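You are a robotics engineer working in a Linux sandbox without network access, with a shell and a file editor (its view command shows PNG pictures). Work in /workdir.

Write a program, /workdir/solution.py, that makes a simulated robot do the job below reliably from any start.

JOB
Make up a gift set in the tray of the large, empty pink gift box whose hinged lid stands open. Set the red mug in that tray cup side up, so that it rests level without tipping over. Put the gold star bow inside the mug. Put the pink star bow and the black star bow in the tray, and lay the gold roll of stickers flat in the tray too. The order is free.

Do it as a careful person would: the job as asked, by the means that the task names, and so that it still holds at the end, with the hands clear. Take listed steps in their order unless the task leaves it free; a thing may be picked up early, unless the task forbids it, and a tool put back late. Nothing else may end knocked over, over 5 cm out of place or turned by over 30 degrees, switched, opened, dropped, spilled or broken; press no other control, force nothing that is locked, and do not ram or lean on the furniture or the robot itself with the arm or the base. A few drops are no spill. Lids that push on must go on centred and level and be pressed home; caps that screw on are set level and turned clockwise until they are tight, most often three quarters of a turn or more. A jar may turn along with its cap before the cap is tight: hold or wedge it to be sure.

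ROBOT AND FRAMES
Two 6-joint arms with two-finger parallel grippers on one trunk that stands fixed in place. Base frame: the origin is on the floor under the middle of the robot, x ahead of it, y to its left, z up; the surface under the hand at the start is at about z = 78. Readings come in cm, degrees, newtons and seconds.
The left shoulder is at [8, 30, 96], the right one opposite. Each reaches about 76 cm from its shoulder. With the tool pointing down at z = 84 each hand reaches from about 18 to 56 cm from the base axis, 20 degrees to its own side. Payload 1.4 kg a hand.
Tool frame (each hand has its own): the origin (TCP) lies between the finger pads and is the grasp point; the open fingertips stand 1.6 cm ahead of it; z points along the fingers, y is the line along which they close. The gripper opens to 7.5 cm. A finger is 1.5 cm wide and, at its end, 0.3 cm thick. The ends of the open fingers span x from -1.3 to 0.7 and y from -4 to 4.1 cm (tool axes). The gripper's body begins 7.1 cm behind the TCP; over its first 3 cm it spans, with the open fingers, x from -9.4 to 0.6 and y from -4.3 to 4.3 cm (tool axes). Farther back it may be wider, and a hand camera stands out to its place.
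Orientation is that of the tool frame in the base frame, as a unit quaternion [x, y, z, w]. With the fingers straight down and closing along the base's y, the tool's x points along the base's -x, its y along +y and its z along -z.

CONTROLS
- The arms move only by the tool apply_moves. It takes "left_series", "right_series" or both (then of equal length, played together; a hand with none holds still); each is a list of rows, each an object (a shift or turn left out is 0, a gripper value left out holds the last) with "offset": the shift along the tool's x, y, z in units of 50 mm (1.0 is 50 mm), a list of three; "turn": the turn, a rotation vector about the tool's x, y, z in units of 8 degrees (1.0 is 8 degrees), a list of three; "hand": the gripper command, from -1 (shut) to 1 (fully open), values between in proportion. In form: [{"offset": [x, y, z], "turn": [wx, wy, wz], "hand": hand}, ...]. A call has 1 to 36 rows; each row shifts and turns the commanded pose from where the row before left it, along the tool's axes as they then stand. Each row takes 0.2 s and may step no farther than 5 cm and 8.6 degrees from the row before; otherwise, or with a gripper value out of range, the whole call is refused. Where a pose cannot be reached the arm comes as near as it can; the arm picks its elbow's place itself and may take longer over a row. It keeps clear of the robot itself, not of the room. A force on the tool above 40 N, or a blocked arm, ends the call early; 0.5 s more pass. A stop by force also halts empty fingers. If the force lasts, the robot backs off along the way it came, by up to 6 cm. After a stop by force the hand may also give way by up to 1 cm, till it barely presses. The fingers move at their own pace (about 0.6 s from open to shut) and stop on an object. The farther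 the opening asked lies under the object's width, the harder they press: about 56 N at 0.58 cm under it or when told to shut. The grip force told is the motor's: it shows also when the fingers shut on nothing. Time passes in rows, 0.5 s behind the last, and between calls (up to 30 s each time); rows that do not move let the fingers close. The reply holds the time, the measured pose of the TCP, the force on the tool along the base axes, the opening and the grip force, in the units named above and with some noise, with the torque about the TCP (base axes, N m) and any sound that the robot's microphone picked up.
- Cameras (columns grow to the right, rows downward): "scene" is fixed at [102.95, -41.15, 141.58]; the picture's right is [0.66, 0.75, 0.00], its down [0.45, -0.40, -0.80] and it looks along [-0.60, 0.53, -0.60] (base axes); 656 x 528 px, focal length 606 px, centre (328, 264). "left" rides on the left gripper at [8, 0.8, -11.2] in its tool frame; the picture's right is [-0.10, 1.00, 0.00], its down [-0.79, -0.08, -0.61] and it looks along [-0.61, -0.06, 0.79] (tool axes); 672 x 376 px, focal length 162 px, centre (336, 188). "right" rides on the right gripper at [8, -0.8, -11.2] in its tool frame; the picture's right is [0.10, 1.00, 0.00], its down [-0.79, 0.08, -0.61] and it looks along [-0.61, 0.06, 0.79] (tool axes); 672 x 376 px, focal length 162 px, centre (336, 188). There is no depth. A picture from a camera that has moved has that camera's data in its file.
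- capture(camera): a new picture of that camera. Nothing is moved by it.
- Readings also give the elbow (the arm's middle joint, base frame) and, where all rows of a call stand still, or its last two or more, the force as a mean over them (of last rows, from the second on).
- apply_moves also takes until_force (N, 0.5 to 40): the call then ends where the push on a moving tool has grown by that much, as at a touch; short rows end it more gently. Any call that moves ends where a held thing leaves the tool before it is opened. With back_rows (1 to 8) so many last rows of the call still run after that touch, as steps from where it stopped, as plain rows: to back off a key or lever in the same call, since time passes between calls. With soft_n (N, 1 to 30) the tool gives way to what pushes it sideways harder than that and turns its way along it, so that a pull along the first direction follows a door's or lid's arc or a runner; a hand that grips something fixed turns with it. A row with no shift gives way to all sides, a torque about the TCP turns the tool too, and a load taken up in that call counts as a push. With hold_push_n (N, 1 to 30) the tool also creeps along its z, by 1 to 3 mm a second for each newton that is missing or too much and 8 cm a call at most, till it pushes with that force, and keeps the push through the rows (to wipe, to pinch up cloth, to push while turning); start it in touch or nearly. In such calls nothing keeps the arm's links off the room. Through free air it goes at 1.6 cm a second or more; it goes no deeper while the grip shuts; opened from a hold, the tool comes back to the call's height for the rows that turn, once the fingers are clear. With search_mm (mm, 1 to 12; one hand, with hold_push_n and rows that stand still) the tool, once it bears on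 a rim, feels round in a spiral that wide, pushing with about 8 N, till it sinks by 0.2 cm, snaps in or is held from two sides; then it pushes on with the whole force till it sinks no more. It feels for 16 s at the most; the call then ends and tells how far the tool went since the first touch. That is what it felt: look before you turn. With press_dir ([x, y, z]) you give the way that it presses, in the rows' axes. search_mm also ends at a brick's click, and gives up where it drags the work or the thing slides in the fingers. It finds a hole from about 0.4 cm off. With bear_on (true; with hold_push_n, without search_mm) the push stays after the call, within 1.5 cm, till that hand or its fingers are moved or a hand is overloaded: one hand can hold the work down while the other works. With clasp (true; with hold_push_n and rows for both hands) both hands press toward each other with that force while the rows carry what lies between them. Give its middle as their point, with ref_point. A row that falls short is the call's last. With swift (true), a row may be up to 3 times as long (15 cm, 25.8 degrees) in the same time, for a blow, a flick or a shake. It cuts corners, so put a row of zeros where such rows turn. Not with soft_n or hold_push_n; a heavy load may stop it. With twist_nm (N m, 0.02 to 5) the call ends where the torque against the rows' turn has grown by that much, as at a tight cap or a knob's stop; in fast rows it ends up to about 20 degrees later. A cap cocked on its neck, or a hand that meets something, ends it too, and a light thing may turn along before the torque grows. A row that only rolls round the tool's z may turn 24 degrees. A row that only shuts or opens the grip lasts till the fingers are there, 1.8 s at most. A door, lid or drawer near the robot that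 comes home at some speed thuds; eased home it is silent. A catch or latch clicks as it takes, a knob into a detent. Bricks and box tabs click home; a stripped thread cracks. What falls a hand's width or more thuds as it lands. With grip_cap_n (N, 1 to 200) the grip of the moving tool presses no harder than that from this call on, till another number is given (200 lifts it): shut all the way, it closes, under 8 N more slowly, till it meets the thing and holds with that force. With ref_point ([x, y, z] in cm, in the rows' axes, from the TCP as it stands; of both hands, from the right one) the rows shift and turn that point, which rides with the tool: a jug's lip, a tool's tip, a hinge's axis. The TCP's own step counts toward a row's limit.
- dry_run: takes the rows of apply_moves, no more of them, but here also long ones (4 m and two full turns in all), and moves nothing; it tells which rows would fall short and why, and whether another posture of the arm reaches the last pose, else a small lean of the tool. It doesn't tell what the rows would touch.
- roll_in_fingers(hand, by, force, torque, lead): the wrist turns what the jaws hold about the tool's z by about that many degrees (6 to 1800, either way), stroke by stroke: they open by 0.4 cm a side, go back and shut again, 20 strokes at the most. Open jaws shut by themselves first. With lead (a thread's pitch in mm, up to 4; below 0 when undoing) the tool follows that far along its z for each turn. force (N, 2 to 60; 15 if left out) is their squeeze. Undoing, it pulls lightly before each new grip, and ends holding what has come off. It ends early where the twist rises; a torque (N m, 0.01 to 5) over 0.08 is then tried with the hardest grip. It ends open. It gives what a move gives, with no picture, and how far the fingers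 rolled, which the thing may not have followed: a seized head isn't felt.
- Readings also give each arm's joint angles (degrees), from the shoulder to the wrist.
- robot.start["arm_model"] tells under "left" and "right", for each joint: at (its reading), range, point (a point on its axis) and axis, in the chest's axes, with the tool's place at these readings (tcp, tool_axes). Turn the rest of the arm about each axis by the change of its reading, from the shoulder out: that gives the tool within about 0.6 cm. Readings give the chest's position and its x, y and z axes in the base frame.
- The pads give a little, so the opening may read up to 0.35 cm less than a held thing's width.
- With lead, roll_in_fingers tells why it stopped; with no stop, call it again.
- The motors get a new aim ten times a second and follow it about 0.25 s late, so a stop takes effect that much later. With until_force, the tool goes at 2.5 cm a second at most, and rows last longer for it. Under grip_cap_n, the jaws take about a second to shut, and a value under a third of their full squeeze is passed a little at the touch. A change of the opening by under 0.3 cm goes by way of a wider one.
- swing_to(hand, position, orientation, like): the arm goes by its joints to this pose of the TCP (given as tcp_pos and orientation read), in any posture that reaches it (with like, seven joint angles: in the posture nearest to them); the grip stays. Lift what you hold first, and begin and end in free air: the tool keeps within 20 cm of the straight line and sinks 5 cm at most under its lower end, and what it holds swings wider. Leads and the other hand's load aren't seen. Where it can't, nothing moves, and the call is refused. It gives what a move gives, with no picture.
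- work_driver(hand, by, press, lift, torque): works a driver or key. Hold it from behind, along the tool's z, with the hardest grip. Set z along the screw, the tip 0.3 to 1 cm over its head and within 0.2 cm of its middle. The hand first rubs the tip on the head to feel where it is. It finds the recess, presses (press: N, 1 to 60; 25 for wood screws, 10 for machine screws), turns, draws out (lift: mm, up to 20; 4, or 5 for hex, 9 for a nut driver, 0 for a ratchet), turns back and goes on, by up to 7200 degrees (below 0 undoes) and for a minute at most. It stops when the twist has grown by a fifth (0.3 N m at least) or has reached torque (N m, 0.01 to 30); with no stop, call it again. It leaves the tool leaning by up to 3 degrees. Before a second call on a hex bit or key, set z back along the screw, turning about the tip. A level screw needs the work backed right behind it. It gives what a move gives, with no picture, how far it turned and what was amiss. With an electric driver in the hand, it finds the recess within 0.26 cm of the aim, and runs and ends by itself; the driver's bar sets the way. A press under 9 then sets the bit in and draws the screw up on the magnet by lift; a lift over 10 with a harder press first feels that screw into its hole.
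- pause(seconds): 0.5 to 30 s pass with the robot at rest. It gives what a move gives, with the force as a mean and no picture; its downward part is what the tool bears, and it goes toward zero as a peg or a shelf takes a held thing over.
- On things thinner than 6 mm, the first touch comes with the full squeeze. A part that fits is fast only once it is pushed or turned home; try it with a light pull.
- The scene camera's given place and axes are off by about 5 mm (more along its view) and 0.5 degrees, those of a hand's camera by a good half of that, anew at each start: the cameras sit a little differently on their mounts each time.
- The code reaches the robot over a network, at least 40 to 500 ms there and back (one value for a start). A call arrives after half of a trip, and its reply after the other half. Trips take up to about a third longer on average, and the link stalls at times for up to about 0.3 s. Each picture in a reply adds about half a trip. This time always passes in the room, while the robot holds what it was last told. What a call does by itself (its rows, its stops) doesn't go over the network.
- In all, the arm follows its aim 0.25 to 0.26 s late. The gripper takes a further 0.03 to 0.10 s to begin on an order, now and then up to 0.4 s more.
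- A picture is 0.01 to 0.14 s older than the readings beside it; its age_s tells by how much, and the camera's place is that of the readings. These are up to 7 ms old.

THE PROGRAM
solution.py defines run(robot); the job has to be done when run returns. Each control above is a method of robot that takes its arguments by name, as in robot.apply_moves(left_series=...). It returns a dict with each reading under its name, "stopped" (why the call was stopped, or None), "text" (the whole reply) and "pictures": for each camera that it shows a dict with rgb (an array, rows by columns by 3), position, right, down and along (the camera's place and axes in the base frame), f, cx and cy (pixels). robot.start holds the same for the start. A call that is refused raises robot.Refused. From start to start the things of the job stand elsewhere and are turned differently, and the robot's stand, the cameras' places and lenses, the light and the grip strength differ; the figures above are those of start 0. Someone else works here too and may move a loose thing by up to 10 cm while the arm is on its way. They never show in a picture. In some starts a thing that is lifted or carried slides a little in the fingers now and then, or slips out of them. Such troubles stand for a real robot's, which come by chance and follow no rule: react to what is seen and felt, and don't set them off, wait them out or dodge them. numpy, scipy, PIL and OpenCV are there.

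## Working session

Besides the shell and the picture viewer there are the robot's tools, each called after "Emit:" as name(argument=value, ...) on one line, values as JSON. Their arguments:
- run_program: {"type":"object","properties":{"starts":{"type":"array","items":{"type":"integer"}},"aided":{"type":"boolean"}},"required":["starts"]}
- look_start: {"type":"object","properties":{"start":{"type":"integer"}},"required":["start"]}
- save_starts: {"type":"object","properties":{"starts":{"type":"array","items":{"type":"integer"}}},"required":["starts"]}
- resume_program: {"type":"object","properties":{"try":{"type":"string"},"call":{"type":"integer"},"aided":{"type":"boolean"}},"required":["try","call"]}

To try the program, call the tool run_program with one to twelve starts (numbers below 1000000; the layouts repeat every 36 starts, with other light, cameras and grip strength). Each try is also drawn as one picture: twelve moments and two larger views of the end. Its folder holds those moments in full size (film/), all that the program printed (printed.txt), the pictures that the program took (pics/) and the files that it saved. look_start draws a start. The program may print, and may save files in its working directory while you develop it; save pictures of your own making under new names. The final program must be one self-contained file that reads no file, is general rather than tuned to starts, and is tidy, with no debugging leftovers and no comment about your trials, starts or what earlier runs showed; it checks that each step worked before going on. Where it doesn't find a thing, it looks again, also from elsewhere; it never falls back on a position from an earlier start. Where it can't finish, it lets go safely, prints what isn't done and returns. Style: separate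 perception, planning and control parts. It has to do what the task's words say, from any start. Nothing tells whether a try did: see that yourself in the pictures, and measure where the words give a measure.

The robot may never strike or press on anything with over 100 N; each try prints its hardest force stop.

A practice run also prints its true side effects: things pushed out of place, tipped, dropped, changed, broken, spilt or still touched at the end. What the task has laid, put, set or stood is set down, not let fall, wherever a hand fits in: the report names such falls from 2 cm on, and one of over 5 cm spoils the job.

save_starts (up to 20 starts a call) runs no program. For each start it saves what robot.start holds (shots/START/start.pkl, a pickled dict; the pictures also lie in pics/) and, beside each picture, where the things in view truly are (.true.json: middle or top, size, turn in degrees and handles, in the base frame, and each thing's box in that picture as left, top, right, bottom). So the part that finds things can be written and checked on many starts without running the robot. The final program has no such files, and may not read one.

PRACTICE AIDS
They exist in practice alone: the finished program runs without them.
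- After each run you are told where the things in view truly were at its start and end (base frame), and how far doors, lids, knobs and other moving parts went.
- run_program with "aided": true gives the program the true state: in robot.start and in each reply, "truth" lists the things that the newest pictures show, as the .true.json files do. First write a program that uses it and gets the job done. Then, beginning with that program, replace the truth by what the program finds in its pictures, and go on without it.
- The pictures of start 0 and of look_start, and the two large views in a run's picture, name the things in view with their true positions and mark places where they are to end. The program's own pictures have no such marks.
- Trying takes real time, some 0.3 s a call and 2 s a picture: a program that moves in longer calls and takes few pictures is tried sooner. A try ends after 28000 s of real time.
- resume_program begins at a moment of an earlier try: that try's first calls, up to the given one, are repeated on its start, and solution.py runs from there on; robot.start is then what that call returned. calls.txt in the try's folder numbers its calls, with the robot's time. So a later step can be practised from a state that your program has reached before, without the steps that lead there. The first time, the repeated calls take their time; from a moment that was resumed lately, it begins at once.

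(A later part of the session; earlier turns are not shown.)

```bash
cd /workdir && cat src/p2c_world.py
```

```text
# ---- What is known of the table ------------------------------------------------------

TRAY, TABLE = "tray", "table"
CELL = 0.5
CELLS = at_height(grid(*(np.arange(axis[0], axis[-1], CELL) for axis in WORK_AREA)), TABLE_Z).reshape(
    len(np.arange(WORK_AREA[0][0], WORK_AREA[0][-1], CELL)), -1, 3)
CLOSE_RANGE = 30.0   # of a hand's camera, within which it is trusted over the scene camera
SLACK = 4.5          # by which two cameras may differ about one place


def hand_range(view):
    """How far off a hand's camera sees the table steeply enough."""
    return min(2.2 * (view.eye.p[2] - TABLE_Z), view.reach)


class World:
    """The box, the things and the free table, as last seen."""

    def __init__(self):
        self.box = None
        self.things = {}                   # name: pose of the middle of its foot
        self.handle = np.zeros(len(RIM))   # evidence for the handle's direction in the mug's own frame
        self.held = None
        self.unseen = set()                # things that have been put down and not been seen since
        self.bow_let_go = None             # where the gold bow may have left the mug unnoticed
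        self.bow_seen_in_mug = False
        self.decoys = {name: [] for name in KINDS}
        self.misses = []                   # grasps that failed: name, place, tool axes
        self.taken_from = []               # places on the table where things have been picked up
        self.stops_made = dict.fromkeys(KINDS, 0)
        self.clutter = np.full(CELLS.shape[:2], 0.5, np.float32)

    def slabs(self):
        return [BEAM] + [(self.box @ frame, half) for frame, half in BOX_SLABS if self.box is not None]

    def in_tray(self, points, margin=0.0):
        return (np.abs(self.box.inward(points)[..., :2]) < BOX_HALF - BOX_WALL - margin).all(-1)

    def on_ground(self, points):
        return at_height(points, TABLE_Z + TRAY_FLOOR * self.in_tray(at_height(points, TABLE_Z)))

    def surely_table(self, points):
        """Whether points lie between the box and places where things stand or stood."""
        corners = self.box.outward(at_height(grid((-1, 1), (-1, 1)) * (BOX_HALF - 4.0), 0.0))
        places = np.vstack([corners, *self.taken_from, *(pose.p for pose in self.things.values())])
        edges = ConvexHull(places[:, :2]).equations
        return (points[:, :2] @ edges[:, :2].T + edges[:, 2] < 0.5).all(1)

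    def is_done(self, name):
        if name == GOLD_BOW:
            return self.bow_let_go is not None and name not in self.things
        return name in self.things and bool(self.in_tray(self.things[name].p, KINDS[name].radius - 1.0))

    def undone(self):
        return [name for name in (GOLD_BOW, ROLL, PINK_BOW, BLACK_BOW, MUG) if not self.is_done(name)]

    def missing(self):
        return [name for name in self.undone() if name not in self.things]

    def take(self, name):
        self.held = name
        self.misses.pop()
        self.taken_from.append(self.things[name].p)
        if name == GOLD_BOW:
            self.bow_let_go = None
        if name == MUG:
            self.bow_seen_in_mug = False
        return self.things.pop(name)

    def put(self, name, pose, goal):
        self.held = None
        if goal == MUG:
            self.bow_let_go = pose.p
            return
        self.things[name] = Pose(self.on_ground(pose.p), turn(2, bearing(pose.R[:, 0])))
        self.unseen.add(name)
        self.stops_made[name] += goal == TABLE

    def lose(self, name, place):
        self.held = None
        self.decoys[name].clear()
        if name == MUG and self.bow_let_go is not None:
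            self.bow_let_go = place

    def expect_miss(self, name, axes):
        """Counts a grasp as missed until the thing is taken."""
        self.misses.append((name, self.things[name].p, axes))

    def missed_axes(self, name):
        return [axes for other, place, axes in self.misses if other == name and apart(place, self.things[name].p) < 2.0]

    def drop_phantoms(self, most_misses):
        """Stops believing in things that the fingers keep missing."""
        for name in list(self.things):
            if len(self.missed_axes(name)) >= most_misses:
                self.decoys[name].append(self.things.pop(name).p)
                self.misses = [miss for miss in self.misses if miss[0] != name]

    def handle_bearings(self):
        """The directions, in the mug's own frame, that its handle may have."""
        best = self.handle.max()
        return bearing(RIM[self.handle >= best - 1.5 - 0.3 * max(best, 0.0)])

    def clutter_at(self, points, clutter=None):
        cells = (points[..., :2] - CELLS[0, 0, :2]) / CELL
        return View.sample(self.clutter if clutter is None else clutter, cells[..., ::-1])

    def locate_box(self, view):
        """Finds the box in the scene camera's picture, or follows it if it has been moved."""
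        box = None
        if self.box is not None:
            box, fit = settle_box(view, self.box)
            if fit.share < 0.6:
                box = None
        box = box or find_box(view)
        if self.box is None:
            self.box = box
        elif box is not None and length(box.outward(BOX_EDGES) - self.box.outward(BOX_EDGES)).max() > 1.2:
            for name, pose in self.things.items():
                if self.in_tray(pose.p):
                    self.things[name] = box @ self.box.inverse() @ pose
                    self.unseen.add(name)
            self.box = box

    def observe(self, view, from_hand):
        """Takes in what a picture shows; its camera must be placed in the same frame as the box."""
        view.screen_slabs(self.slabs())
        for foot, radius, top in POSTS:
            view.screen_body(np.vstack([at_height(foot + radius * RIM[::9], z) for z in (BEAM[0].p[2], top)]))
        for name in KINDS:
            if name == self.held or (name == GOLD_BOW and self.bow_seen_in_mug):
                continue
            foot = self._track(view, name, from_hand)
            if name not in self.things:
                continue
            pose = self.things[name] if foot is None else Pose(foot, self.things[name].R)
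            if name == MUG and foot is not None:
                self.handle = 0.8 * self.handle + handle_evidence(view.toward(foot), pose)
            if name == MUG and from_hand and self.held != GOLD_BOW:
                self._check_mug(view, pose)
            self._cover(view, name, pose)
        self._map_clutter(view, from_hand)

    def _check_mug(self, view, pose):
        gold = gold_in_mug(view, pose)
        if gold:
            self.bow_let_go, self.bow_seen_in_mug = pose.p, True
            self.things.pop(GOLD_BOW, None)
        elif gold is not None and not self.bow_seen_in_mug:
            self.bow_let_go = None

    def _candidates(self, view, name, from_hand):
        """Places where the picture may show the thing, and how much it looks so."""
        feet = self.on_ground(CELLS[::2, ::2].reshape(-1, 3))
        pixels, seen = view.project(feet + UP * min(KINDS[name].height / 2, 3.0))
        seen &= view.sample(cv2.dilate(view.member[name], np.ones((7, 7))), pixels) > 0.4
        if from_hand:
            seen &= apart(feet, view.eye.p) < hand_range(view)
        if name == GOLD_BOW and self.bow_let_go is not None:
            seen &= apart(feet, self.bow_let_go) < 20.0
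        feet = feet[seen]
        return feet, likeness(view, name, feet)[0] if len(feet) else np.zeros(0)

    def _track(self, view, name, from_hand):
        """Finds, follows or loses one thing; tells where the picture shows its foot, if it does."""
        if name in self.things and from_hand and apart(self.things[name].p, view.eye.p) < CLOSE_RANGE:
            foot = self._refine(view, name, self.things[name].p, True)
            if foot is not None:
                self._note(name, foot, True, SLACK)
                return foot
        feet, score = self._candidates(view, name, from_hand)
        close = from_hand & (apart(feet, view.eye.p) < CLOSE_RANGE)
        for decoy in self.decoys[name]:
            score -= 0.5 * (apart(feet, decoy) < SLACK) * ~close
        if name in self.things:
            shift = apart(feet, self.things[name].p)
            if not (score[shift < SLACK] > 0.3).any():
                self._doubt(view, name, from_hand)
            if name in self.things:
                score += np.select([shift < SLACK, close & (shift < 12.0)], [0.3, -0.2], -np.inf)
        for _ in range(3):
            if not len(feet) or score.max() < 0.6:
                break
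            best = score.argmax()
            foot = self._refine(view, name, feet[best], close[best])
            if foot is not None:
                self._note(name, foot, close[best], SLACK + 1.0 if from_hand else 2.5)
                return foot
            score[apart(feet, feet[best]) < 3.0] = 0.0
        return None

    def _doubt(self, view, name, from_hand):
        """Forgets a thing that is not seen although its place is in plain sight."""
        foot = self.things[name].p
        away = apart(foot, view.eye.p)
        if likeness(view, name, foot[None])[1][0] < 0.8 or (name == MUG and away < 9.0):
            return
        if from_hand and away < min(CLOSE_RANGE, hand_range(view)):
            self.decoys[name].append(self.things.pop(name).p)
        elif not from_hand and self.is_done(name):
            self.unseen.add(name)
        elif not from_hand:
            del self.things[name]

    def _refine(self, view, name, foot, close):
        """The place near `foot` at which the thing's outline fits the picture; or None."""
        view, doubt = view.toward(foot), view.height_doubt * close
        ground = self.on_ground(foot)[2]
        foot = at_height(foot, np.clip(foot[2], ground - 2.5 * doubt, ground + 2.5 * doubt))
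        if name in BOWS:
            foot, score = fit_bow(view, name, foot, doubt)
            return foot if score > 0.25 or not close else None
        return fit_cylinder(view, name, Pose(foot, np.eye(3)), (0.01, 0.01, 0.01, 0.8, 0.8, 0.01 + 0.7 * doubt))

    def _note(self, name, foot, close, slack):
        """Takes a sighting. One from afar only counts if the thing is new or has moved by more than `slack`."""
        known = self.things.get(name)
        self.unseen.discard(name)
        if known is None or apart(foot, known.p) > slack:
            self.things[name] = Pose(foot, np.eye(3))
            if name == MUG:
                self.handle[:] = 0.0
        elif close:
            self.things[name] = Pose(foot, known.R)
        for other in BOWS if close else ():
            if other != name and other in self.things and apart(self.things[other].p, foot) < KINDS[name].radius + 0.3:
                del self.things[other]

    @staticmethod
    def _cover(view, name, pose):
        """Hides a known thing from the search for the others."""
        mask = np.zeros_like(view.screen)
        view.paint(mask, pose.outward(body_points(name)), 2)
        for other in BOWS:
            view.member[other] = view.member[other] * (1 - mask)
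        view.screen_body(pose.outward(body_points(name)))

    def _map_clutter(self, view, from_hand):
        bare = (view.light > 0.5) & (np.abs(view.redness) < 0.12) & (np.abs(view.yellowness) < 0.25)
        pixels, seen = view.project(CELLS)
        away = apart(CELLS, view.eye.p)
        seen &= view.clear(pixels) & (view.sample(view.screen, pixels) > away)
        if from_hand:
            seen &= away < hand_range(view)
        self.clutter[seen] = view.sample(cv2.dilate(np.float32(~bare), np.ones((2, 2))), pixels)[seen]
```

```bash
cd /workdir && cat src/p5_job.py
```

```text
# ======================================================================================
# The job
# ======================================================================================

MOST_STEPS = 36
MOST_SEARCHES = 4
MOST_MISSES = 3
DEEP_PINCH = 0.53   # the opening from which the pads lie well along the curve of the mug's wall
PARKING_SWINGS = (45.0, 80.0)
BEARING_LOOKS = ((0.0, 0.0), (-20.0, 35.0), (20.0, -35.0))   # swing from the box's bearing, yaw
LOOKOUTS = [(swing, radius) for radius in (30.0, 46.0) for swing in (-15.0, -55.0, 25.0)]


class Job:
    def __init__(self, robot):
        self.robot = robot
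        self.world = World()
        self.arms = {side: Arm(robot, side) for side in SIDES}
        self.grip = None
        self.searches = 0

    def run(self):
        pictures = self.robot.start["pictures"]
        self.look_from_afar(pictures["scene"])
        for side, arm in self.arms.items():
            self.look(arm, pictures[side])
        for _ in range(MOST_STEPS):
            try:
                if not self.step():
                    break
            except Setback as setback:
                print("Setback:", setback)
                self.recover()
        for arm in self.arms.values():
            self.attempt(self.park, arm)
        undone = self.world.undone()
        print("Not done: " + ", ".join(undone) if undone else "The gift set is made up.")

    def step(self):
        """Does the next thing that is due; tells whether there is any use in going on."""
        world = self.world
        if not world.undone():
            self.inspect()
            return bool(world.undone())
        if world.missing() and self.searches == 0:
            self.search()
        move = None
        if world.box is not None:
            for arm in self.arms.values():
                self.find_bearings(arm)
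            move = plan_move(world, [arm.calibration for arm in self.arms.values()])
        if move is None:
            self.search()
            return self.searches <= MOST_SEARCHES
        arm = self.arms[move.side]
        self.make_way(arm)
        self.pick(arm, move)
        self.set_down(arm, move.goal, move.wish)
        self.look_from_afar()
        if move.goal == MUG:
            self.look_into_mug()
        return True

    @staticmethod
    def attempt(action, *arguments):
        """Tells whether an action that the job can do without went through."""
        try:
            action(*arguments)
        except Setback as setback:
            print("Setback:", setback)
            return False
        return True

    # ---- Looking ---------------------------------------------------------------------

    def look_from_afar(self, picture=None):
        view = View(picture or self.robot.capture(camera="scene")["pictures"]["scene"])
        for side, arm in self.arms.items():
            view.block_arm(side, arm.pose, arm.opening)
        self.world.locate_box(view)
        if self.world.box is not None:
            self.world.observe(view, from_hand=False)

    def look(self, arm, picture=None):
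        """Looks with a hand's camera; tells whether the box was seen where it is known to be.

        A hand that could not be calibrated on the box is only trusted about what lies right before it.
        """
        world, view = self.world, arm.view(picture)
        if self.grip is not None:
            self.grip.pose = held_pose(view, self.grip.name, arm.pose, self.grip.pose)
        if world.box is None:
            world.locate_box(view)
        sure = world.box is not None and calibrate(view, world.box, arm.calibration, arm.read)
        if arm.calibration.known:
            world.observe(view, from_hand=True)
        elif world.box is not None and arm.bearing_looks == len(BEARING_LOOKS):
            view.height_doubt, view.reach = 1.5, 21.0
            world.observe(view, from_hand=True)
        return sure

    def find_bearings(self, arm):
        """Shows the box and the open fingers to the hand's camera until both have been fitted."""
        toward = np.clip(bearing(self.world.box.p - SWING_AXIS[arm.side]), -35.0, 35.0)
        for swing, yaw in BEARING_LOOKS[arm.bearing_looks:]:
            if arm.calibration.known and arm.mount_fitted:
                return
            arm.bearing_looks += 1
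            self.visit(arm, raised_pose(arm.side, toward + swing, 42.0, yaw, 35.0))

    def visit(self, arm, pose):
        """Looks from a pose, if the hand can get there."""
        self.make_way(arm)
        if pose is not None and self.attempt(self.travel, arm, pose):
            self.look(arm)

    def clear_view(self, swing):
        for arm in self.arms.values():
            self.attempt(self.park, arm, swing)
        self.look_from_afar()

    def search(self):
        """Looks for what is missing: from afar with the arms drawn aside, then all over with the hands."""
        self.searches += 1
        for swing in PARKING_SWINGS:
            self.clear_view(swing)
            if not self.world.missing():
                return
        if GOLD_BOW in self.world.missing():
            self.look_into_mug()
        for side, arm in self.arms.items():
            for swing, radius in LOOKOUTS:
                if self.world.missing():
                    self.visit(arm, raised_pose(side, outward(side, swing), radius, 0.0, radius - 30.0))

    def look_at(self, point, most_slant):
        """Looks down on a point with the hand that gets the better view of it."""
        views = [plan_viewpoint(self.world, arm.calibration, point, most_slant) for arm in self.arms.values()]
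        best = int(np.argmin([cost for cost, _ in views]))
        if np.isfinite(views[best][0]):
            self.visit(self.arms[SIDES[best]], views[best][1])

    def look_into_mug(self):
        if MUG in self.world.things and not self.world.bow_seen_in_mug:
            self.look_at(self.world.things[MUG].p + 2.0 * UP, 25.0)

    def inspect(self):
        """Checks that all is where it belongs, with the hands clear."""
        world = self.world
        self.look_into_mug()
        self.clear_view(PARKING_SWINGS[0])
        for name in list(world.unseen):
            if name in world.unseen and name in world.things:
                self.look_at(world.things[name].p, 50.0)

    # ---- Moving ----------------------------------------------------------------------

    def travel(self, arm, goal):
        spheres = gripper_spheres(arm.opening)
        if self.grip is not None:
            spheres = np.vstack([spheres, self.grip.spheres()])
        paths = plan_journey(self.world, arm.calibration, arm.calibration.true(arm.aim), goal, spheres)
        if not paths:
            raise Setback(f"no free way for the {arm.side} hand")
        for path in paths:
            arm.follow(path, FREE_PACE if self.grip is None else LADEN_PACE)

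    def park(self, arm, swing=PARKING_SWINGS[0]):
        goal = raised_pose(arm.side, outward(arm.side, swing), 36.0, 0.0, 20.0)
        if length(goal.p - arm.pose.p) > 5.0:
            self.travel(arm, goal)

    def make_way(self, arm):
        for other in self.arms.values():
            if other is not arm:
                self.park(other)

    def pick(self, arm, move):
        world, name = self.world, move.name
        planned = world.things[name].p
        most_cost = 4.0 + grasp_cost(world, arm.calibration, name, grasp_pose(name, planned, move.axes, move.rim))

        def grasp():
            if name not in world.things or apart(world.things[name].p, planned) > SLACK:
                raise Setback(f"the {name} is not where it was")
            pose = grasp_pose(name, world.things[name].p, move.axes, move.rim)
            if not grasp_cost(world, arm.calibration, name, pose) < most_cost:
                raise Setback(f"the {name} needs another grasp")
            return pose

        world.expect_miss(name, move.axes)
        arm.open(HANDLING[name].approach)
        self.travel(arm, above(world, arm.side, name, grasp(), planned))
        self.look(arm)
        top = above(world, arm.side, name, grasp(), planned)
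        arm.go(top, slack=1.0)
        arm.go(hover(name, grasp()))
        for _ in range(3):
            self.look(arm)
            off = apart(grasp().p, arm.pose.p)
            arm.settle(hover(name, grasp()))
            if off < 0.7:
                break
        self.close_on(arm, name, grasp())
        self.grip, arm.bears_mug = first_grip(name, arm.side, arm.pose, world.take(name), move.rim), name == MUG
        arm.go(hover(name, Pose(arm.pose.p, move.axes)), FINE_PACE)
        arm.go(top.shifted(TRAIL * UP))

    @staticmethod
    def close_on(arm, name, pose):
        """Lowers the fingers and shuts them. A pinch that only gets the edge of the mug's rim is made again, deeper."""
        for deeper in (0.0, 0.4, 0.8):
            if deeper:
                arm.open(HANDLING[name].approach)
            if arm.lower(pose.shifted(-deeper * UP)) > 0.8 + deeper:
                raise Setback(f"the fingers met something over the {name}")
            arm.shut(HANDLING[name].force)
            if name != MUG or arm.opening > DEEP_PINCH:
                break
        if not arm.holds(name):
            raise Setback(f"the fingers did not get the {name}")

    def check_grip(self, arm):
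        if not arm.holds(self.grip.name):
            raise Setback(f"the {self.grip.name} slipped out")

    def set_down(self, arm, goal, wish):
        world, grip, name = self.world, self.grip, self.grip.name

        def landing():
            self.check_grip(arm)
            if goal == MUG and MUG not in world.things:
                raise Setback(f"the {MUG} is not where it was")
            found = plan_landing(world, arm.calibration, grip, arm.pose, goal, wish)
            if found is None:
                raise Setback(f"no place for the {name}")
            return found

        def approach(spot, pose):
            self.travel(arm, above(world, arm.side, name, pose, spot))
            if not self.look(arm) and goal == TRAY:
                self.look_from_afar()
                self.look(arm)

        if name == MUG:
            self.look(arm)
        spot, first = landing()
        approach(spot, first)
        wish = wish or Pose(spot, first.R @ grip.pose.R)
        spot, pose = landing()
        if apart(pose.p, first.p) > 2.0 or length(to_vector(pose.R.T @ first.R)) > 12.0:
            approach(spot, pose)
        top = above(world, arm.side, name, pose, spot)
        arm.go(top, slack=0.7)
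        if goal == MUG:
            arm.go(pose.shifted(2.0 * UP))
            self.look(arm)
            spot = landing()[0]
        pose = setting_pose(world, grip, spot, pose.R)
        arm.go(pose.shifted(2.0 * UP))
        arm.settle(pose.shifted(2.0 * UP), 0.15 if goal == MUG else 0.25)
        self.check_grip(arm)
        if arm.lower(pose) > (1.2 if goal == TRAY else 1.5):
            raise Setback(f"the {name} met something on its way down")
        self.let_go(arm, goal)
        arm.go(top.shifted(TRAIL * UP))
        self.look(arm)

    def let_go(self, arm, goal):
        if arm.bears_mug:
            arm.rest_mug()
        name, placed = self.grip.name, arm.pose @ self.grip.pose
        arm.open(HANDLING[name].release)
        self.grip = None
        self.world.put(name, placed, goal)
        arm.go(hover(name, arm.pose), FINE_PACE)

    def recover(self):
        """Gets both hands empty and clear of things, and sees how things stand."""
        for arm in self.arms.values():
            if self.grip is not None and self.grip.side == arm.side:
                self.attempt(self.unload, arm)
            elif arm.clenched:
                self.attempt(arm.open, min(arm.opening + 2.0, FULL_OPENING))
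            self.attempt(self.rise, arm)
        self.world.drop_phantoms(MOST_MISSES)
        self.look_from_afar()

    def rise(self, arm):
        if arm.pose.p[2] < TRAVEL_Z:
            arm.go(Pose(at_height(arm.pose.p, TRAVEL_Z + TRAIL), arm.pose.R))

    def unload(self, arm):
        """Sets what is held on bare table or, failing that, down where the hand is."""
        self.attempt(self.rise, arm)
        if arm.holds(self.grip.name):
            self.attempt(self.set_down, arm, TABLE, None)
        if self.grip is not None and arm.holds(self.grip.name):
            foot = self.world.on_ground((arm.pose @ self.grip.pose).p)
            self.attempt(arm.lower, setting_pose(self.world, self.grip, foot, arm.pose.R))
            self.let_go(arm, TABLE)
        elif self.grip is not None:
            self.world.lose(self.grip.name, arm.pose.p)
            self.grip, arm.bears_mug, self.searches = None, False, 0


def run(robot):
    Job(robot).run()
```

```bash
cd /workdir && cat src/p3_planning.py
```

```text
# ======================================================================================
# Planning
# ======================================================================================

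@dataclass(frozen=True)
class Handling:
    """How the fingers take a thing."""
    tip_height: float   # of the fingertips over the thing's foot
    approach: float     # opening on the way down
    widths: tuple       # openings that tell that it is held
    release: float      # opening to let go
    force: float
    slant: float        # how far off level it may be set down


HANDLING = {
    MUG: Handling(7.0, 3.2, (0.15, 1.8), 2.4, 200.0, 0.0),
    ROLL: Handling(0.9, FULL_OPENING, (5.7, 6.8), FULL_OPENING, 30.0, 15.0),
    **{bow: Handling(0.4, FULL_OPENING, (4.2, 5.5), 6.0, 25.0, 30.0) for bow in BOWS},
}
FINGERTIPS = np.array([[-0.9, 0.0, 1.6], [0.6, 0.0, 1.6]])
TILTS = np.array([-15.0, 0, 10, 20, 25, 30, 35, 40, 45, 50, 55, 60, 65, 70, 75])
YAWS = np.array([-90.0, -60, -40, -20, 0, 20, 40, 60, 90])
TRAVEL_Z = 91.5
TRAIL = 2.5   # by which the hand may hang under its aim while it rises or draws back
STOP_COST = 1.5
ROOMY = 8.0
# Heights over the tray's floor at which a small thing may be let go where the hand cannot get lower, and their costs.
DROPS, DROP_COSTS = (0.0, 1.0, 1.65, 3.0), (0.0, 0.9, 2.2, 16.0)


@dataclass
class Grip:
    """A thing in the fingers."""
    name: str
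    side: str
    pose: Pose   # of the thing, in the tool frame
    rim: int     # which side of the mug is pinched

    def spheres(self):
        kind = KINDS[self.name]
        rings = [at_height((kind.radius - 0.9) * RIM[::9], z) for z in np.arange(0.9, kind.height, 3.8)]
        return np.column_stack([self.pose.outward(np.vstack(rings)), np.full(8 * len(rings), 0.9)])


@dataclass
class Move:
    """One hand takes one thing to a place in the tray, on the table or over the mug."""
    name: str
    side: str
    axes: np.ndarray   # of the tool as it takes the thing
    rim: int
    goal: str
    wish: Pose         # of the thing as it is set down
    cost: float


# ---- Room and reach ------------------------------------------------------------------

def room(world, points, ignore=()):
    """The distance from points to the nearest thing, wall or part of the robot's stand, up to ROOMY."""
    posts = POSTS + [(pose.p, KINDS[name].radius, pose.p[2] + KINDS[name].height)
                     for name, pose in world.things.items() if name not in ignore]
    if MUG in world.things and "handle" not in ignore:
        bearings = world.handle_bearings()
        bearings = bearings[np.unique(np.linspace(0, len(bearings) - 1, 8).astype(int))]
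        on_handle = world.things[MUG].outward(handle_points(bearings)[:, :4].reshape(-1, 3))
        posts += [(point, 0.6, point[2] + 0.6) for point in on_handle]
    flat = points.reshape(-1, 3)
    x, y, z = np.ascontiguousarray(flat.T, np.float32)
    distance = np.full(len(flat), ROOMY)

    def near(low, high):
        low, high = np.float32(low - ROOMY), np.float32(high + ROOMY)
        return np.flatnonzero((z < high[2]) & (x > low[0]) & (x < high[0]) & (y > low[1]) & (y < high[1]))

    for frame, half in world.slabs():
        extent = np.abs(frame.R) @ half
        index = near(frame.p - extent, frame.p + extent)
        distance[index] = np.minimum(distance[index], slab_distance(flat[index], frame, half))
    for foot, radius, top in posts:
        index = near(foot - radius, at_height(foot + radius, top))
        distance[index] = np.minimum(distance[index], post_distance(flat[index], foot, radius, top))
    return distance.reshape(points.shape[:-1])


def clearance(world, poses, spheres, ignore=()):
    """The least gap round spheres that ride on the tool. The table counts for those behind the fingers."""
    centres = poses.outward(spheres[:, :3])
    gap = room(world, centres, ignore)
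    gap = np.where(spheres[:, 2] < -5.0, np.minimum(gap, centres[..., 2] - TABLE_Z - 0.3), gap)
    return (gap - spheres[:, 3]).min(-1)


def gap_cost(gap):
    return np.where(gap < 0.1, np.inf, 3.0 * ramp(gap, 2.2, 0.4) ** 2 + 20.0 * ramp(gap, 0.5, 0.1))


def reach_cost(calibration, poses):
    joints, spare = inverse_kinematics(calibration.side, calibration.read(poses))
    margin = np.minimum(joints - JOINT_LOW, JOINT_HIGH - joints).min(-1)
    cost = 1.5 * ramp(spare, 3.2, 0.6) ** 2 + 5.0 * ramp(spare, 0.8, LEAST_SPARE) + ramp(margin, 10.0, 0.0) ** 2
    return np.where((spare < LEAST_SPARE) | (margin < 0.0), np.inf, cost)


# ---- Poses at a thing ----------------------------------------------------------------

def rim_sides(name):
    return np.array([1, -1] if name == MUG else [0])


def rim_depths():
    """For each of TILTS, how deep the fingers can straddle the mug's wall before the inner one meets the rim."""
    z = np.linspace(FINGER[0, 0], -4.0, 57)
    edges = np.vstack([np.column_stack([np.interp(-z, -FINGER[:, 0], FINGER[:, k]), 0 * z, z]) for k in (1, 2)])
    ahead, _, height = np.moveaxis(tool_axes(0.0, TILTS) @ (edges - GRIP_POINT).T, 1, 0)
    return np.where(np.abs(ahead) > 2.6, height - height.min(1, keepdims=True), np.inf).min(1)


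RIM_DEPTHS = rim_depths()


def tip_height(name, axes):
    """Of the fingertips over the foot of a thing that they hold."""
    if name != MUG:
        return HANDLING[name].tip_height
    tilt = np.degrees(np.arctan2(-axes[..., 2, 0], -axes[..., 2, 2]))
    return np.maximum(HANDLING[MUG].tip_height, KINDS[MUG].height - np.interp(tilt, TILTS, RIM_DEPTHS))


def grasp_pose(name, foot, axes, rim):
    """The tool with these axes about a thing that stands on `foot`; the mug is pinched at its rim."""
    beside = (KINDS[MUG].radius - MUG_WALL / 2) * np.asarray(rim)[..., None] * axes[..., 1]
    height = foot[..., 2] + tip_height(name, axes) - (axes[..., 2, :] @ FINGERTIPS.T).min(-1)
    return Pose(at_height(foot + beside - axes @ GRIP_POINT, height), axes)


def first_grip(name, side, tool, pose, rim):
    """The grip on a thing that stands at `pose`, once the pads have squared it between them."""
    held = Pose(tool.p, tool_axes(*tool_angles(tool.R)[:2])).inverse() @ pose
    held.p[1] = -rim * (KINDS[MUG].radius - MUG_WALL / 2)
    return Grip(name, side, held, rim)


def setting_pose(world, grip, foot, axes):
    """The tool with about these axes where the held thing's foot is at `foot`, or as low as the ground allows."""
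    kind = KINDS[grip.name]
    if grip.name == MUG:
        axes = levelled(axes, grip)
    lowest = (np.vstack([grip.pose.outward(kind.radius * RIM), FINGERTIPS]) @ axes[2]).min()
    height = max(foot[2] - axes[2] @ grip.pose.p, world.on_ground(foot)[2] - lowest)
    return Pose(at_height(foot - axes @ grip.pose.outward(UP * min(kind.height / 2, 1.5)), height), axes)


def levelled(axes, grip):
    """The nearest axes of the tool at which the held thing is upright."""
    up = axes @ grip.pose.R[:, 2]
    return from_vector(unit(np.cross(up, UP)) * np.degrees(np.arccos(np.clip(up[2], -1, 1)))) @ axes


def hover(name, pose):
    """Straight over a grasp, with the fingertips just clear of the thing's top."""
    return pose.shifted(UP * (KINDS[name].height - tip_height(name, pose.R) + 1.3))


def above(world, side, name, poses, feet):
    """Where the tool comes down from: high enough to look, and to lift a thing over the tray's wall.

    Near the end of the arm's reach, that is a little closer to the shoulder for small things.
    """
    rise = np.where(world.in_tray(feet) & (feet[..., 2] < TABLE_Z + 2), BOX_HEIGHT + 1.8, 3.0)
    tops = Pose(at_height(poses.p, np.maximum(poses.p[..., 2] + rise, TRAVEL_Z)), poses.R)
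    if name == MUG:
        return tops
    pull = np.clip(3.0 - inverse_kinematics(side, tops)[1], 0.0, 0.3 * (tops.p[..., 2] - poses.p[..., 2]))
    return tops.shifted(-pull[..., None] * heading(bearing(tops.p - SWING_AXIS[side])))


def rate_poses(world, calibration, name, feet, opening, ignore):
    """The cost of having the tool at a thing on each of `feet`, indexed [foot, yaw, tilt, rim side].

    The tool's yaw is counted from the arm's own bearing to the thing.
    """
    side, rims = calibration.side, rim_sides(name)
    cost = np.full((len(feet), len(YAWS), len(TILTS), len(rims)), np.inf)
    farthest = 52.0 + 26.0 * np.sin(np.radians(TILTS)) * np.cos(np.radians(YAWS[:, None])) + 3.0 * (name == MUG)
    index = np.nonzero((apart(feet, SWING_AXIS[side])[:, None, None, None] < farthest[..., None]) & (cost > 0))
    feet, yaw, tilt = feet[index[0]], YAWS[index[1]], TILTS[index[2]]
    poses = grasp_pose(name, feet, tool_axes(bearing(feet - SWING_AXIS[side]) + yaw, tilt), rims[index[3]])
    total = ((tilt - 20) / 40) ** 2 + 0.6 * (yaw / 60) ** 2
    if name == MUG:
        total += np.where(world.in_tray(feet), 4.0, 1.5) * (np.maximum(2.2 - RIM_DEPTHS[index[2]], 0.0) / 1.1) ** 3
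    total += np.maximum(reach_cost(calibration, poses), reach_cost(calibration, above(world, side, name, poses, feet)))
    alive = np.isfinite(total)
    total[alive] += gap_cost(clearance(world, poses[alive], gripper_spheres(opening), ignore))
    alive = np.isfinite(total) & ~world.in_tray(feet) & (feet[:, 2] < TABLE_Z + 2)
    if name != MUG and alive.any():
        swept = grid((-1.0, 0.5), np.linspace(-1, 1, 17) * (FULL_OPENING / 2 + 0.4), (1.4,))
        swept = swept[np.abs(swept[:, 1]) > KINDS[name].radius]
        total[alive] += 2.0 * world.clutter_at(poses[alive].outward(swept)).mean(-1)
    cost[index] = total
    return cost


def grasp_cost(world, calibration, name, pose):
    gap = clearance(world, pose, gripper_spheres(HANDLING[name].approach), (name,))
    return reach_cost(calibration, pose) + gap_cost(gap)


def option_axes(side, foot, yaw, tilt):
    """The tool's axes for indices of `rate_poses`."""
    return tool_axes(bearing(foot - SWING_AXIS[side]) + YAWS[yaw], TILTS[tilt])


def slanted(name, held):
    """The costs of holding a thing at each tilt, if it need not stay quite level."""
    slant = np.abs(TILTS - TILTS[:, None]) / (HANDLING[name].slant + 1.0)
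    return (held[:, :, None] + np.where(slant > 1, np.inf, slant ** 2)[..., None]).min(1)


def only(shape, *index):
    """Costs that allow just one choice."""
    costs = np.full(shape, np.inf)
    costs[index] = 0.0
    return costs


class Places:
    """The ways in which one hand can take a thing from each of several spots, or set it down there.

    Costs of its standing are indexed [spot, turn] and costs of its being held [turn, tilt, rim side];
    the turn of a held thing counts from the tool's yaw. Only the mug, with its handle, has more than one turn.
    """

    def __init__(self, world, calibration, name, spots, goal=None):
        self.name, self.side, self.spots = name, calibration.side, spots
        self.turns = np.arange(len(RIM) if name == MUG else 1)
        self.yaws = self.turn_of(bearing(spots - SWING_AXIS[self.side])[:, None] + YAWS)
        self.standing = np.zeros((len(spots), len(self.turns)))
        self.holding = np.zeros((len(self.turns), 1, len(rim_sides(name))))
        if goal is None:
            self.cost = rate_poses(world, calibration, name, spots, HANDLING[name].approach, (name,))
            axes = tool_axes(bearing(spots[0] - SWING_AXIS[self.side]) + YAWS[:, None], TILTS)
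            for missed in world.missed_axes(name):
                self.cost += 5.0 * ramp((axes * missed).sum((-2, -1)), 2.5, 3.0)[..., None]
            return
        ignore = (name, MUG, "handle") if MUG in (name, goal) else (name,)
        self.cost = rate_poses(world, calibration, name, spots, HANDLING[name].release, ignore)
        if goal != MUG:
            gap = room(world, spots + UP, ignore) - KINDS[name].radius
            drop = np.interp(spots[:, 2] - world.on_ground(spots)[:, 2], DROPS, DROP_COSTS)
            self.standing += (gap_cost(gap - 0.2) + drop)[:, None]
        if name == MUG:
            handles = bearing(RIM)[:, None] + world.handle_bearings()
            gaps = room(world, spots[:, None, None] + handle_points(bearing(RIM))[:, [2, 3, 5]], ignore).min(-1)
            self.standing += gap_cost(gaps[:, self.turn_of(handles)].min(-1) - 1.0)
            from_pinch = np.abs(wrap(handles[..., None] - 90.0 * rim_sides(name))).min(1)
            self.holding += np.where(from_pinch < 50.0, np.inf, 0.0)[:, None] if goal == TABLE else 0.0

    def turn_of(self, degrees):
        return np.rint(np.asarray(degrees) * len(RIM) / 360.0).astype(int) % len(self.turns)

    def to_hand(self, standing):
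        """The least costs of being held, given those of standing here."""
        turns = (self.turns + self.yaws[..., None]) % len(self.turns)
        ways = np.take_along_axis((standing + self.standing)[:, None], turns, 2)
        return (ways[..., None, None] + self.cost[:, :, None]).min((0, 1))

    def from_hand(self, held):
        """The least costs of standing here, given those of being held."""
        ways = held[(self.turns - self.yaws[..., None]) % len(self.turns)]
        return (ways + self.cost[:, :, None]).min((1, 3, 4)) + self.standing

    def hand_spheres(self, spot):
        """The room that the hand takes at these spots, in its best pose there."""
        yaw, tilt, rim = np.unravel_index(self.cost[spot].reshape(len(spot), -1).argmin(1), self.cost.shape[1:])
        feet, spheres = self.spots[spot], gripper_spheres(HANDLING[self.name].release)
        poses = grasp_pose(self.name, feet, option_axes(self.side, feet, yaw, tilt), rim_sides(self.name)[rim])
        return np.dstack([poses.outward(spheres[:, :3]), np.tile(spheres[:, 3], (len(spot), 1))])


# ---- Choosing moves ------------------------------------------------------------------

def goal_spots(world, name, goal):
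    """Places for a thing's foot: over the mug's mouth, on the tray's floor or on bare table."""
    radius = KINDS[name].radius
    if goal == MUG:
        return world.things[MUG].outward(UP * KINDS[MUG].height)[None]
    if goal == TRAY:
        limits = BOX_HALF - BOX_WALL - radius - 0.9
        spots = grid(*(np.linspace(-limit, limit, int(limit / 0.7) + 1) for limit in limits))
        spots = world.box.outward(at_height(spots, TRAY_FLOOR))
        far = np.min([apart(spots, axis) for axis in SWING_AXIS.values()], 0) > 57.0
        return np.vstack([spots] + [spots[far] + drop * UP for drop in DROPS[1:] if name != MUG])
    spots = at_height(grid(np.arange(24.0, 66.0, 3.0), np.arange(-51.0, 52.0, 3.0)), TABLE_Z)
    size = 2 * int((radius + 2.0) / CELL) + 1
    near = cv2.dilate(world.clutter, cv2.getStructuringElement(cv2.MORPH_ELLIPSE, (size, size)))
    free = (world.clutter_at(spots, near) < 0.3) & world.surely_table(spots) & ~world.in_tray(spots)
    return spots[free & (room(world, spots + UP, (name,)) > radius + 2.0)]


class Routes:
    """The best ways of bringing a thing to each spot where it may end.

    A way is one move, or more with stops on the table, where the hand or the grip changes.
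    """

    def __init__(self, world, calibrations, name, stop_cost):
        self.name, self.thing = name, world.things[name]
        self.goal = MUG if name == GOLD_BOW else TRAY
        spots, stops = goal_spots(world, name, self.goal), goal_spots(world, name, TABLE)
        self.picks = [Places(world, calibration, name, self.thing.p[None]) for calibration in calibrations]
        self.ends = [Places(world, calibration, name, spots, self.goal) for calibration in calibrations]
        start = only(self.picks[0].standing.shape, 0, self.picks[0].turn_of(bearing(self.thing.R[:, 0])))
        held = [slanted(name, pick.to_hand(start)) for pick in self.picks]
        totals = [self._arrive(self.ends, held).min(-1)]
        if len(stops) and totals[0].min() > 0.5 + stop_cost:
            self.halts = [Places(world, calibration, name, stops, TABLE) for calibration in calibrations]
            self.first_stop = self._arrive(self.halts, held).min(0)
            for _ in range(2):
                standing = self._arrive(self.halts, held).min(0) + stop_cost
                held = [slanted(name, halt.to_hand(standing) + halt.holding) for halt in self.halts]
                totals.append(self._arrive(self.ends, held).min(-1))
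        totals = np.vstack(totals)
        order = np.argsort(totals.min(0))[:300]
        self.index = order[np.isfinite(totals.min(0)[order])]
        self.spots, self.costs = spots[self.index], totals.min(0)[self.index]
        self.stops, self.hands = np.divmod(totals.argmin(0)[self.index], len(calibrations))

    @staticmethod
    def _arrive(places, held):
        return np.array([place.from_hand(costs) for place, costs in zip(places, held)])

    def hand_spheres(self):
        return np.array([end.hand_spheres(self.index) for end in self.ends])[self.hands, np.arange(len(self.index))]

    def first_move(self, choice):
        """The move that begins the way to one of the spots."""
        name, goal, places = self.name, self.goal, self.ends
        ahead = only(places[0].standing.shape, self.index[choice])
        for _ in range(self.stops[choice]):
            held = [slanted(name, place.to_hand(ahead)) + halt.holding for place, halt in zip(places, self.halts)]
            goal, places, ahead = TABLE, self.halts, self._arrive(self.halts, held).min(0)
        if goal == TABLE:
            ahead = only(ahead.shape, *np.unravel_index((self.first_stop + ahead).argmin(), ahead.shape))
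        spot, facing = np.unravel_index(ahead.argmin(), ahead.shape)
        now = self.picks[0].turn_of(bearing(self.thing.R[:, 0]))
        costs = np.array([pick.cost[0] + slanted(name, place.to_hand(ahead))[(now - pick.yaws[0]) % len(pick.turns)]
                          for pick, place in zip(self.picks, places)])
        hand, yaw, tilt, rim = np.unravel_index(costs.argmin(), costs.shape)
        side = self.picks[hand].side
        return Move(name, side, option_axes(side, self.thing.p, yaw, tilt), rim_sides(name)[rim], goal,
                    Pose(places[hand].spots[spot], turn(2, bearing(RIM[facing]))), self.costs[choice])


def share_tray(routes):
    """Gives each thing, in the order of their coming, a spot of its own; returns the move for the first."""
    chosen, totals = np.zeros((1, 0), int), np.zeros(1)
    for count, route in enumerate(routes):
        hands = route.hand_spheres()
        cost = totals[:, None] + route.costs + 0.05 * route.costs ** 2
        for k, other in enumerate(routes[:count]):
            kind, taken = KINDS[other.name], np.unique(chosen[:, k])
            crowding = np.zeros((len(other.spots), len(route.spots)))
            for index, foot in zip(taken, other.spots[taken]):
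                between = apart(foot, route.spots) - KINDS[route.name].radius - kind.radius - 0.5
                beside = post_distance(hands[..., :3], foot, kind.radius, TABLE_Z + TRAY_FLOOR + kind.height)
                crowding[index] = gap_cost(np.minimum(between, (beside - hands[..., 3]).min(1) - 0.3))
            cost += np.minimum(crowding, 60.0)[chosen[:, k]]
        best = np.argsort(cost, axis=None)[:20000]
        earlier, spot = np.unravel_index(best, cost.shape)
        chosen, totals = np.column_stack([chosen[earlier], spot]), cost.ravel()[best]
    return routes[0].first_move(chosen[0, 0])


def hemmed_in(world, calibrations, name):
    """Whether a thing would be much easier to take with the others gone."""
    foot, opening = world.things[name].p[None], HANDLING[name].approach
    now, alone = (min(rate_poses(world, calibration, name, foot, opening, ignore).min() for calibration in calibrations)
                  for ignore in ((name,), (*KINDS, "handle") if name != MUG else tuple(KINDS)))
    return now > alone + 2.0


def plan_move(world, calibrations):
    """The next move, with the things taken in their order as far as they can be moved well; or None."""
    names, routes = [name for name in world.undone() if name in world.things], []
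    for name in sorted(names, key=lambda name: hemmed_in(world, calibrations, name)):
        if name == GOLD_BOW and (routes or MUG not in world.things):
            continue
        route = Routes(world, calibrations, name, STOP_COST * 3 ** world.stops_made[name])
        if len(route.spots) and name == GOLD_BOW:
            return route.first_move(0)
        if len(route.spots):
            routes.append(route)
    return share_tray(routes) if routes else None


def plan_landing(world, calibration, grip, tool, goal, wish):
    """The foot's place and the tool's pose for setting down what is held, near the pose `wish`; or None."""
    name, spots = grip.name, goal_spots(world, grip.name, goal)
    if goal != MUG and wish is not None:
        spots = np.vstack([wish.p, spots])
    if not len(spots):
        return None
    places = Places(world, calibration, name, spots, goal)
    level = levelled(tool.R, grip)
    yaw, tilt, _ = tool_angles(level)
    facing = bearing(level @ grip.pose.R[:, 0]) - yaw + bearing(spots - SWING_AXIS[places.side])[:, None] + YAWS
    cost = np.take_along_axis(places.standing, places.turn_of(facing), 1)
    if wish is None:
        cost += 0.1 * apart(spots, tool.p)[:, None]
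    else:
        cost += 2.0 * length(spots - wish.p)[:, None]
        if name == MUG and goal == TABLE:
            cost += (wrap(facing - bearing(wish.R[:, 0])) / 15.0) ** 2
    tilts = slanted(name, only((1, len(TILTS), 1), 0, np.abs(TILTS - tilt).argmin()))[0, :, 0]
    cost = cost[..., None] + tilts + places.cost[..., list(rim_sides(name)).index(grip.rim)]
    spot, yaw, tilt = np.unravel_index(cost.argmin(), cost.shape)
    if not np.isfinite(cost[spot, yaw, tilt]):
        return None
    return spots[spot], setting_pose(world, grip, spots[spot], option_axes(places.side, spots[spot], yaw, tilt))


# ---- Ways through the air ------------------------------------------------------------

def within_reach(side, poses):
    """The poses, drawn toward the shoulder as far as is needed to reach them."""
    for _ in range(3):
        joints, spare = inverse_kinematics(side, poses)
        poses = poses.shifted(heading(joints[..., 0]) * np.minimum(spare - LEAST_SPARE - 0.01, 0.0)[..., None])
    return poses


def plan_travel(world, calibration, start, goal, spheres):
    """A way from one raised pose to another that swings round the shoulder and rises as it must; or None.

    It keeps its distance also where the hand hangs under it, and all the more the farther it is from its ends.
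    """
    side, axis = calibration.side, SWING_AXIS[calibration.side]
    ends = []
    for pose in (start, goal):
        swing, (yaw, tilt, bank) = bearing(pose.p - axis), tool_angles(pose.R)
        ends.append([swing, apart(pose.p, axis), pose.p[2], wrap(yaw - swing), tilt, bank])
    progress = np.linspace(0.0, 1.0, 61)
    best, best_cost = None, np.inf
    for height, ease, pull in grid((0.0, 95.0, 98.0, 101.0), (0.1, 0.35), (0.0, 6.0, -6.0)):
        middle = np.minimum(ramp(progress, 0.0, ease), ramp(progress, 1.0, 1.0 - ease))
        along = ramp(progress, 0.1, 0.9) if height and ease < 0.2 else progress
        swing, radius, z, yaw, tilt, bank = (ends[0] + along[:, None] * np.subtract(ends[1], ends[0])).T
        z = z + middle * np.maximum(height - z, 0.0)
        radius = radius - pull * np.sin(np.pi * along)
        path = Pose(at_height(axis + radius[:, None] * heading(swing), z), tool_axes(swing + yaw, tilt, bank))
        read = within_reach(side, calibration.read(path))
        path = Pose(read.p + calibration.shift, path.R)
        gap, low = (clearance(world, path.shifted(-drop * UP), spheres, (world.held,)) for drop in (0.0, TRAIL))
        if gap.min() < min(0.5, gap[0] - 0.1, gap[-1] - 0.1):
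            continue
        gap = np.minimum(gap, low)
        wanted = np.minimum(gap[0] + 0.3 * apart(path.p, start.p), gap[-1] + 0.3 * apart(path.p, goal.p))
        cost = (10.0 * (np.minimum(wanted, 2.0) - gap).max() + 10.0 * (ramp(gap, 3.0, 0.0) ** 2).mean()
                + np.minimum(reach_cost(calibration, path[4:-4]), 20.0).mean()
                + 0.02 * length(np.diff(path.p, axis=0)).sum())
        if cost < best_cost:
            best, best_cost = path, cost
    return best


def plan_journey(world, calibration, start, goal, spheres):
    """One free way to a raised pose, or two by way of a pose high in front of the shoulder; or none."""
    path = plan_travel(world, calibration, start, goal, spheres)
    if path is not None:
        return [path]
    via = raised_pose(calibration.side, 0.0, 36.0, 0.0, tool_angles(start.R)[1]).shifted(4.0 * UP)
    paths = [plan_travel(world, calibration, *ends, spheres) for ends in ((start, via), (via, goal))]
    return [] if any(path is None for path in paths) else paths


def outward(side, swing):
    """A swing counted away from the robot's middle, as a bearing."""
    return swing if side == "left" else -swing


def raised_pose(side, swing, radius, yaw, tilt):
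    """The hand well over all things, at a bearing and a distance from its shoulder."""
    return Pose(at_height(SWING_AXIS[side] + radius * heading(swing), 97.0), tool_axes(swing + yaw, tilt))


def plan_viewpoint(world, calibration, point, most_slant):
    """The cost and the pose of having the hand's camera look down on a point."""
    swing = bearing(point - SWING_AXIS[calibration.side])
    ahead, z, yaw, tilt = grid(np.arange(-24.0, 1.0, 2.0), np.arange(92.0, 117.0, 4.0), YAWS, TILTS).T
    axes = tool_axes(swing + yaw, tilt)
    places = point + ahead[:, None] * heading(swing) - axes @ calibration.mount.p
    poses = Pose(at_height(places, z), axes)
    eyes = poses @ calibration.mount
    sight = point - eyes.p
    local = unit(np.einsum("nij,ni->nj", eyes.R, sight))
    slant = np.degrees(np.arctan2(length(sight[:, :2]), -sight[:, 2]))
    cost = (slant / 12) ** 2 + ((sight[:, 2] + 22.0) / 10) ** 2
    cost[(local[:, 1] > -0.2) | (local[:, 2] < 0.74) | (slant > most_slant)] = np.inf
    cost += reach_cost(calibration, poses) + 0.5 * (yaw / 60) ** 2
    alive = np.isfinite(cost)
    if alive.any():
        cost[alive] += gap_cost(clearance(world, poses[alive], gripper_spheres(FULL_OPENING)) - 2.0)
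    return cost.min(), poses[cost.argmin()]
```

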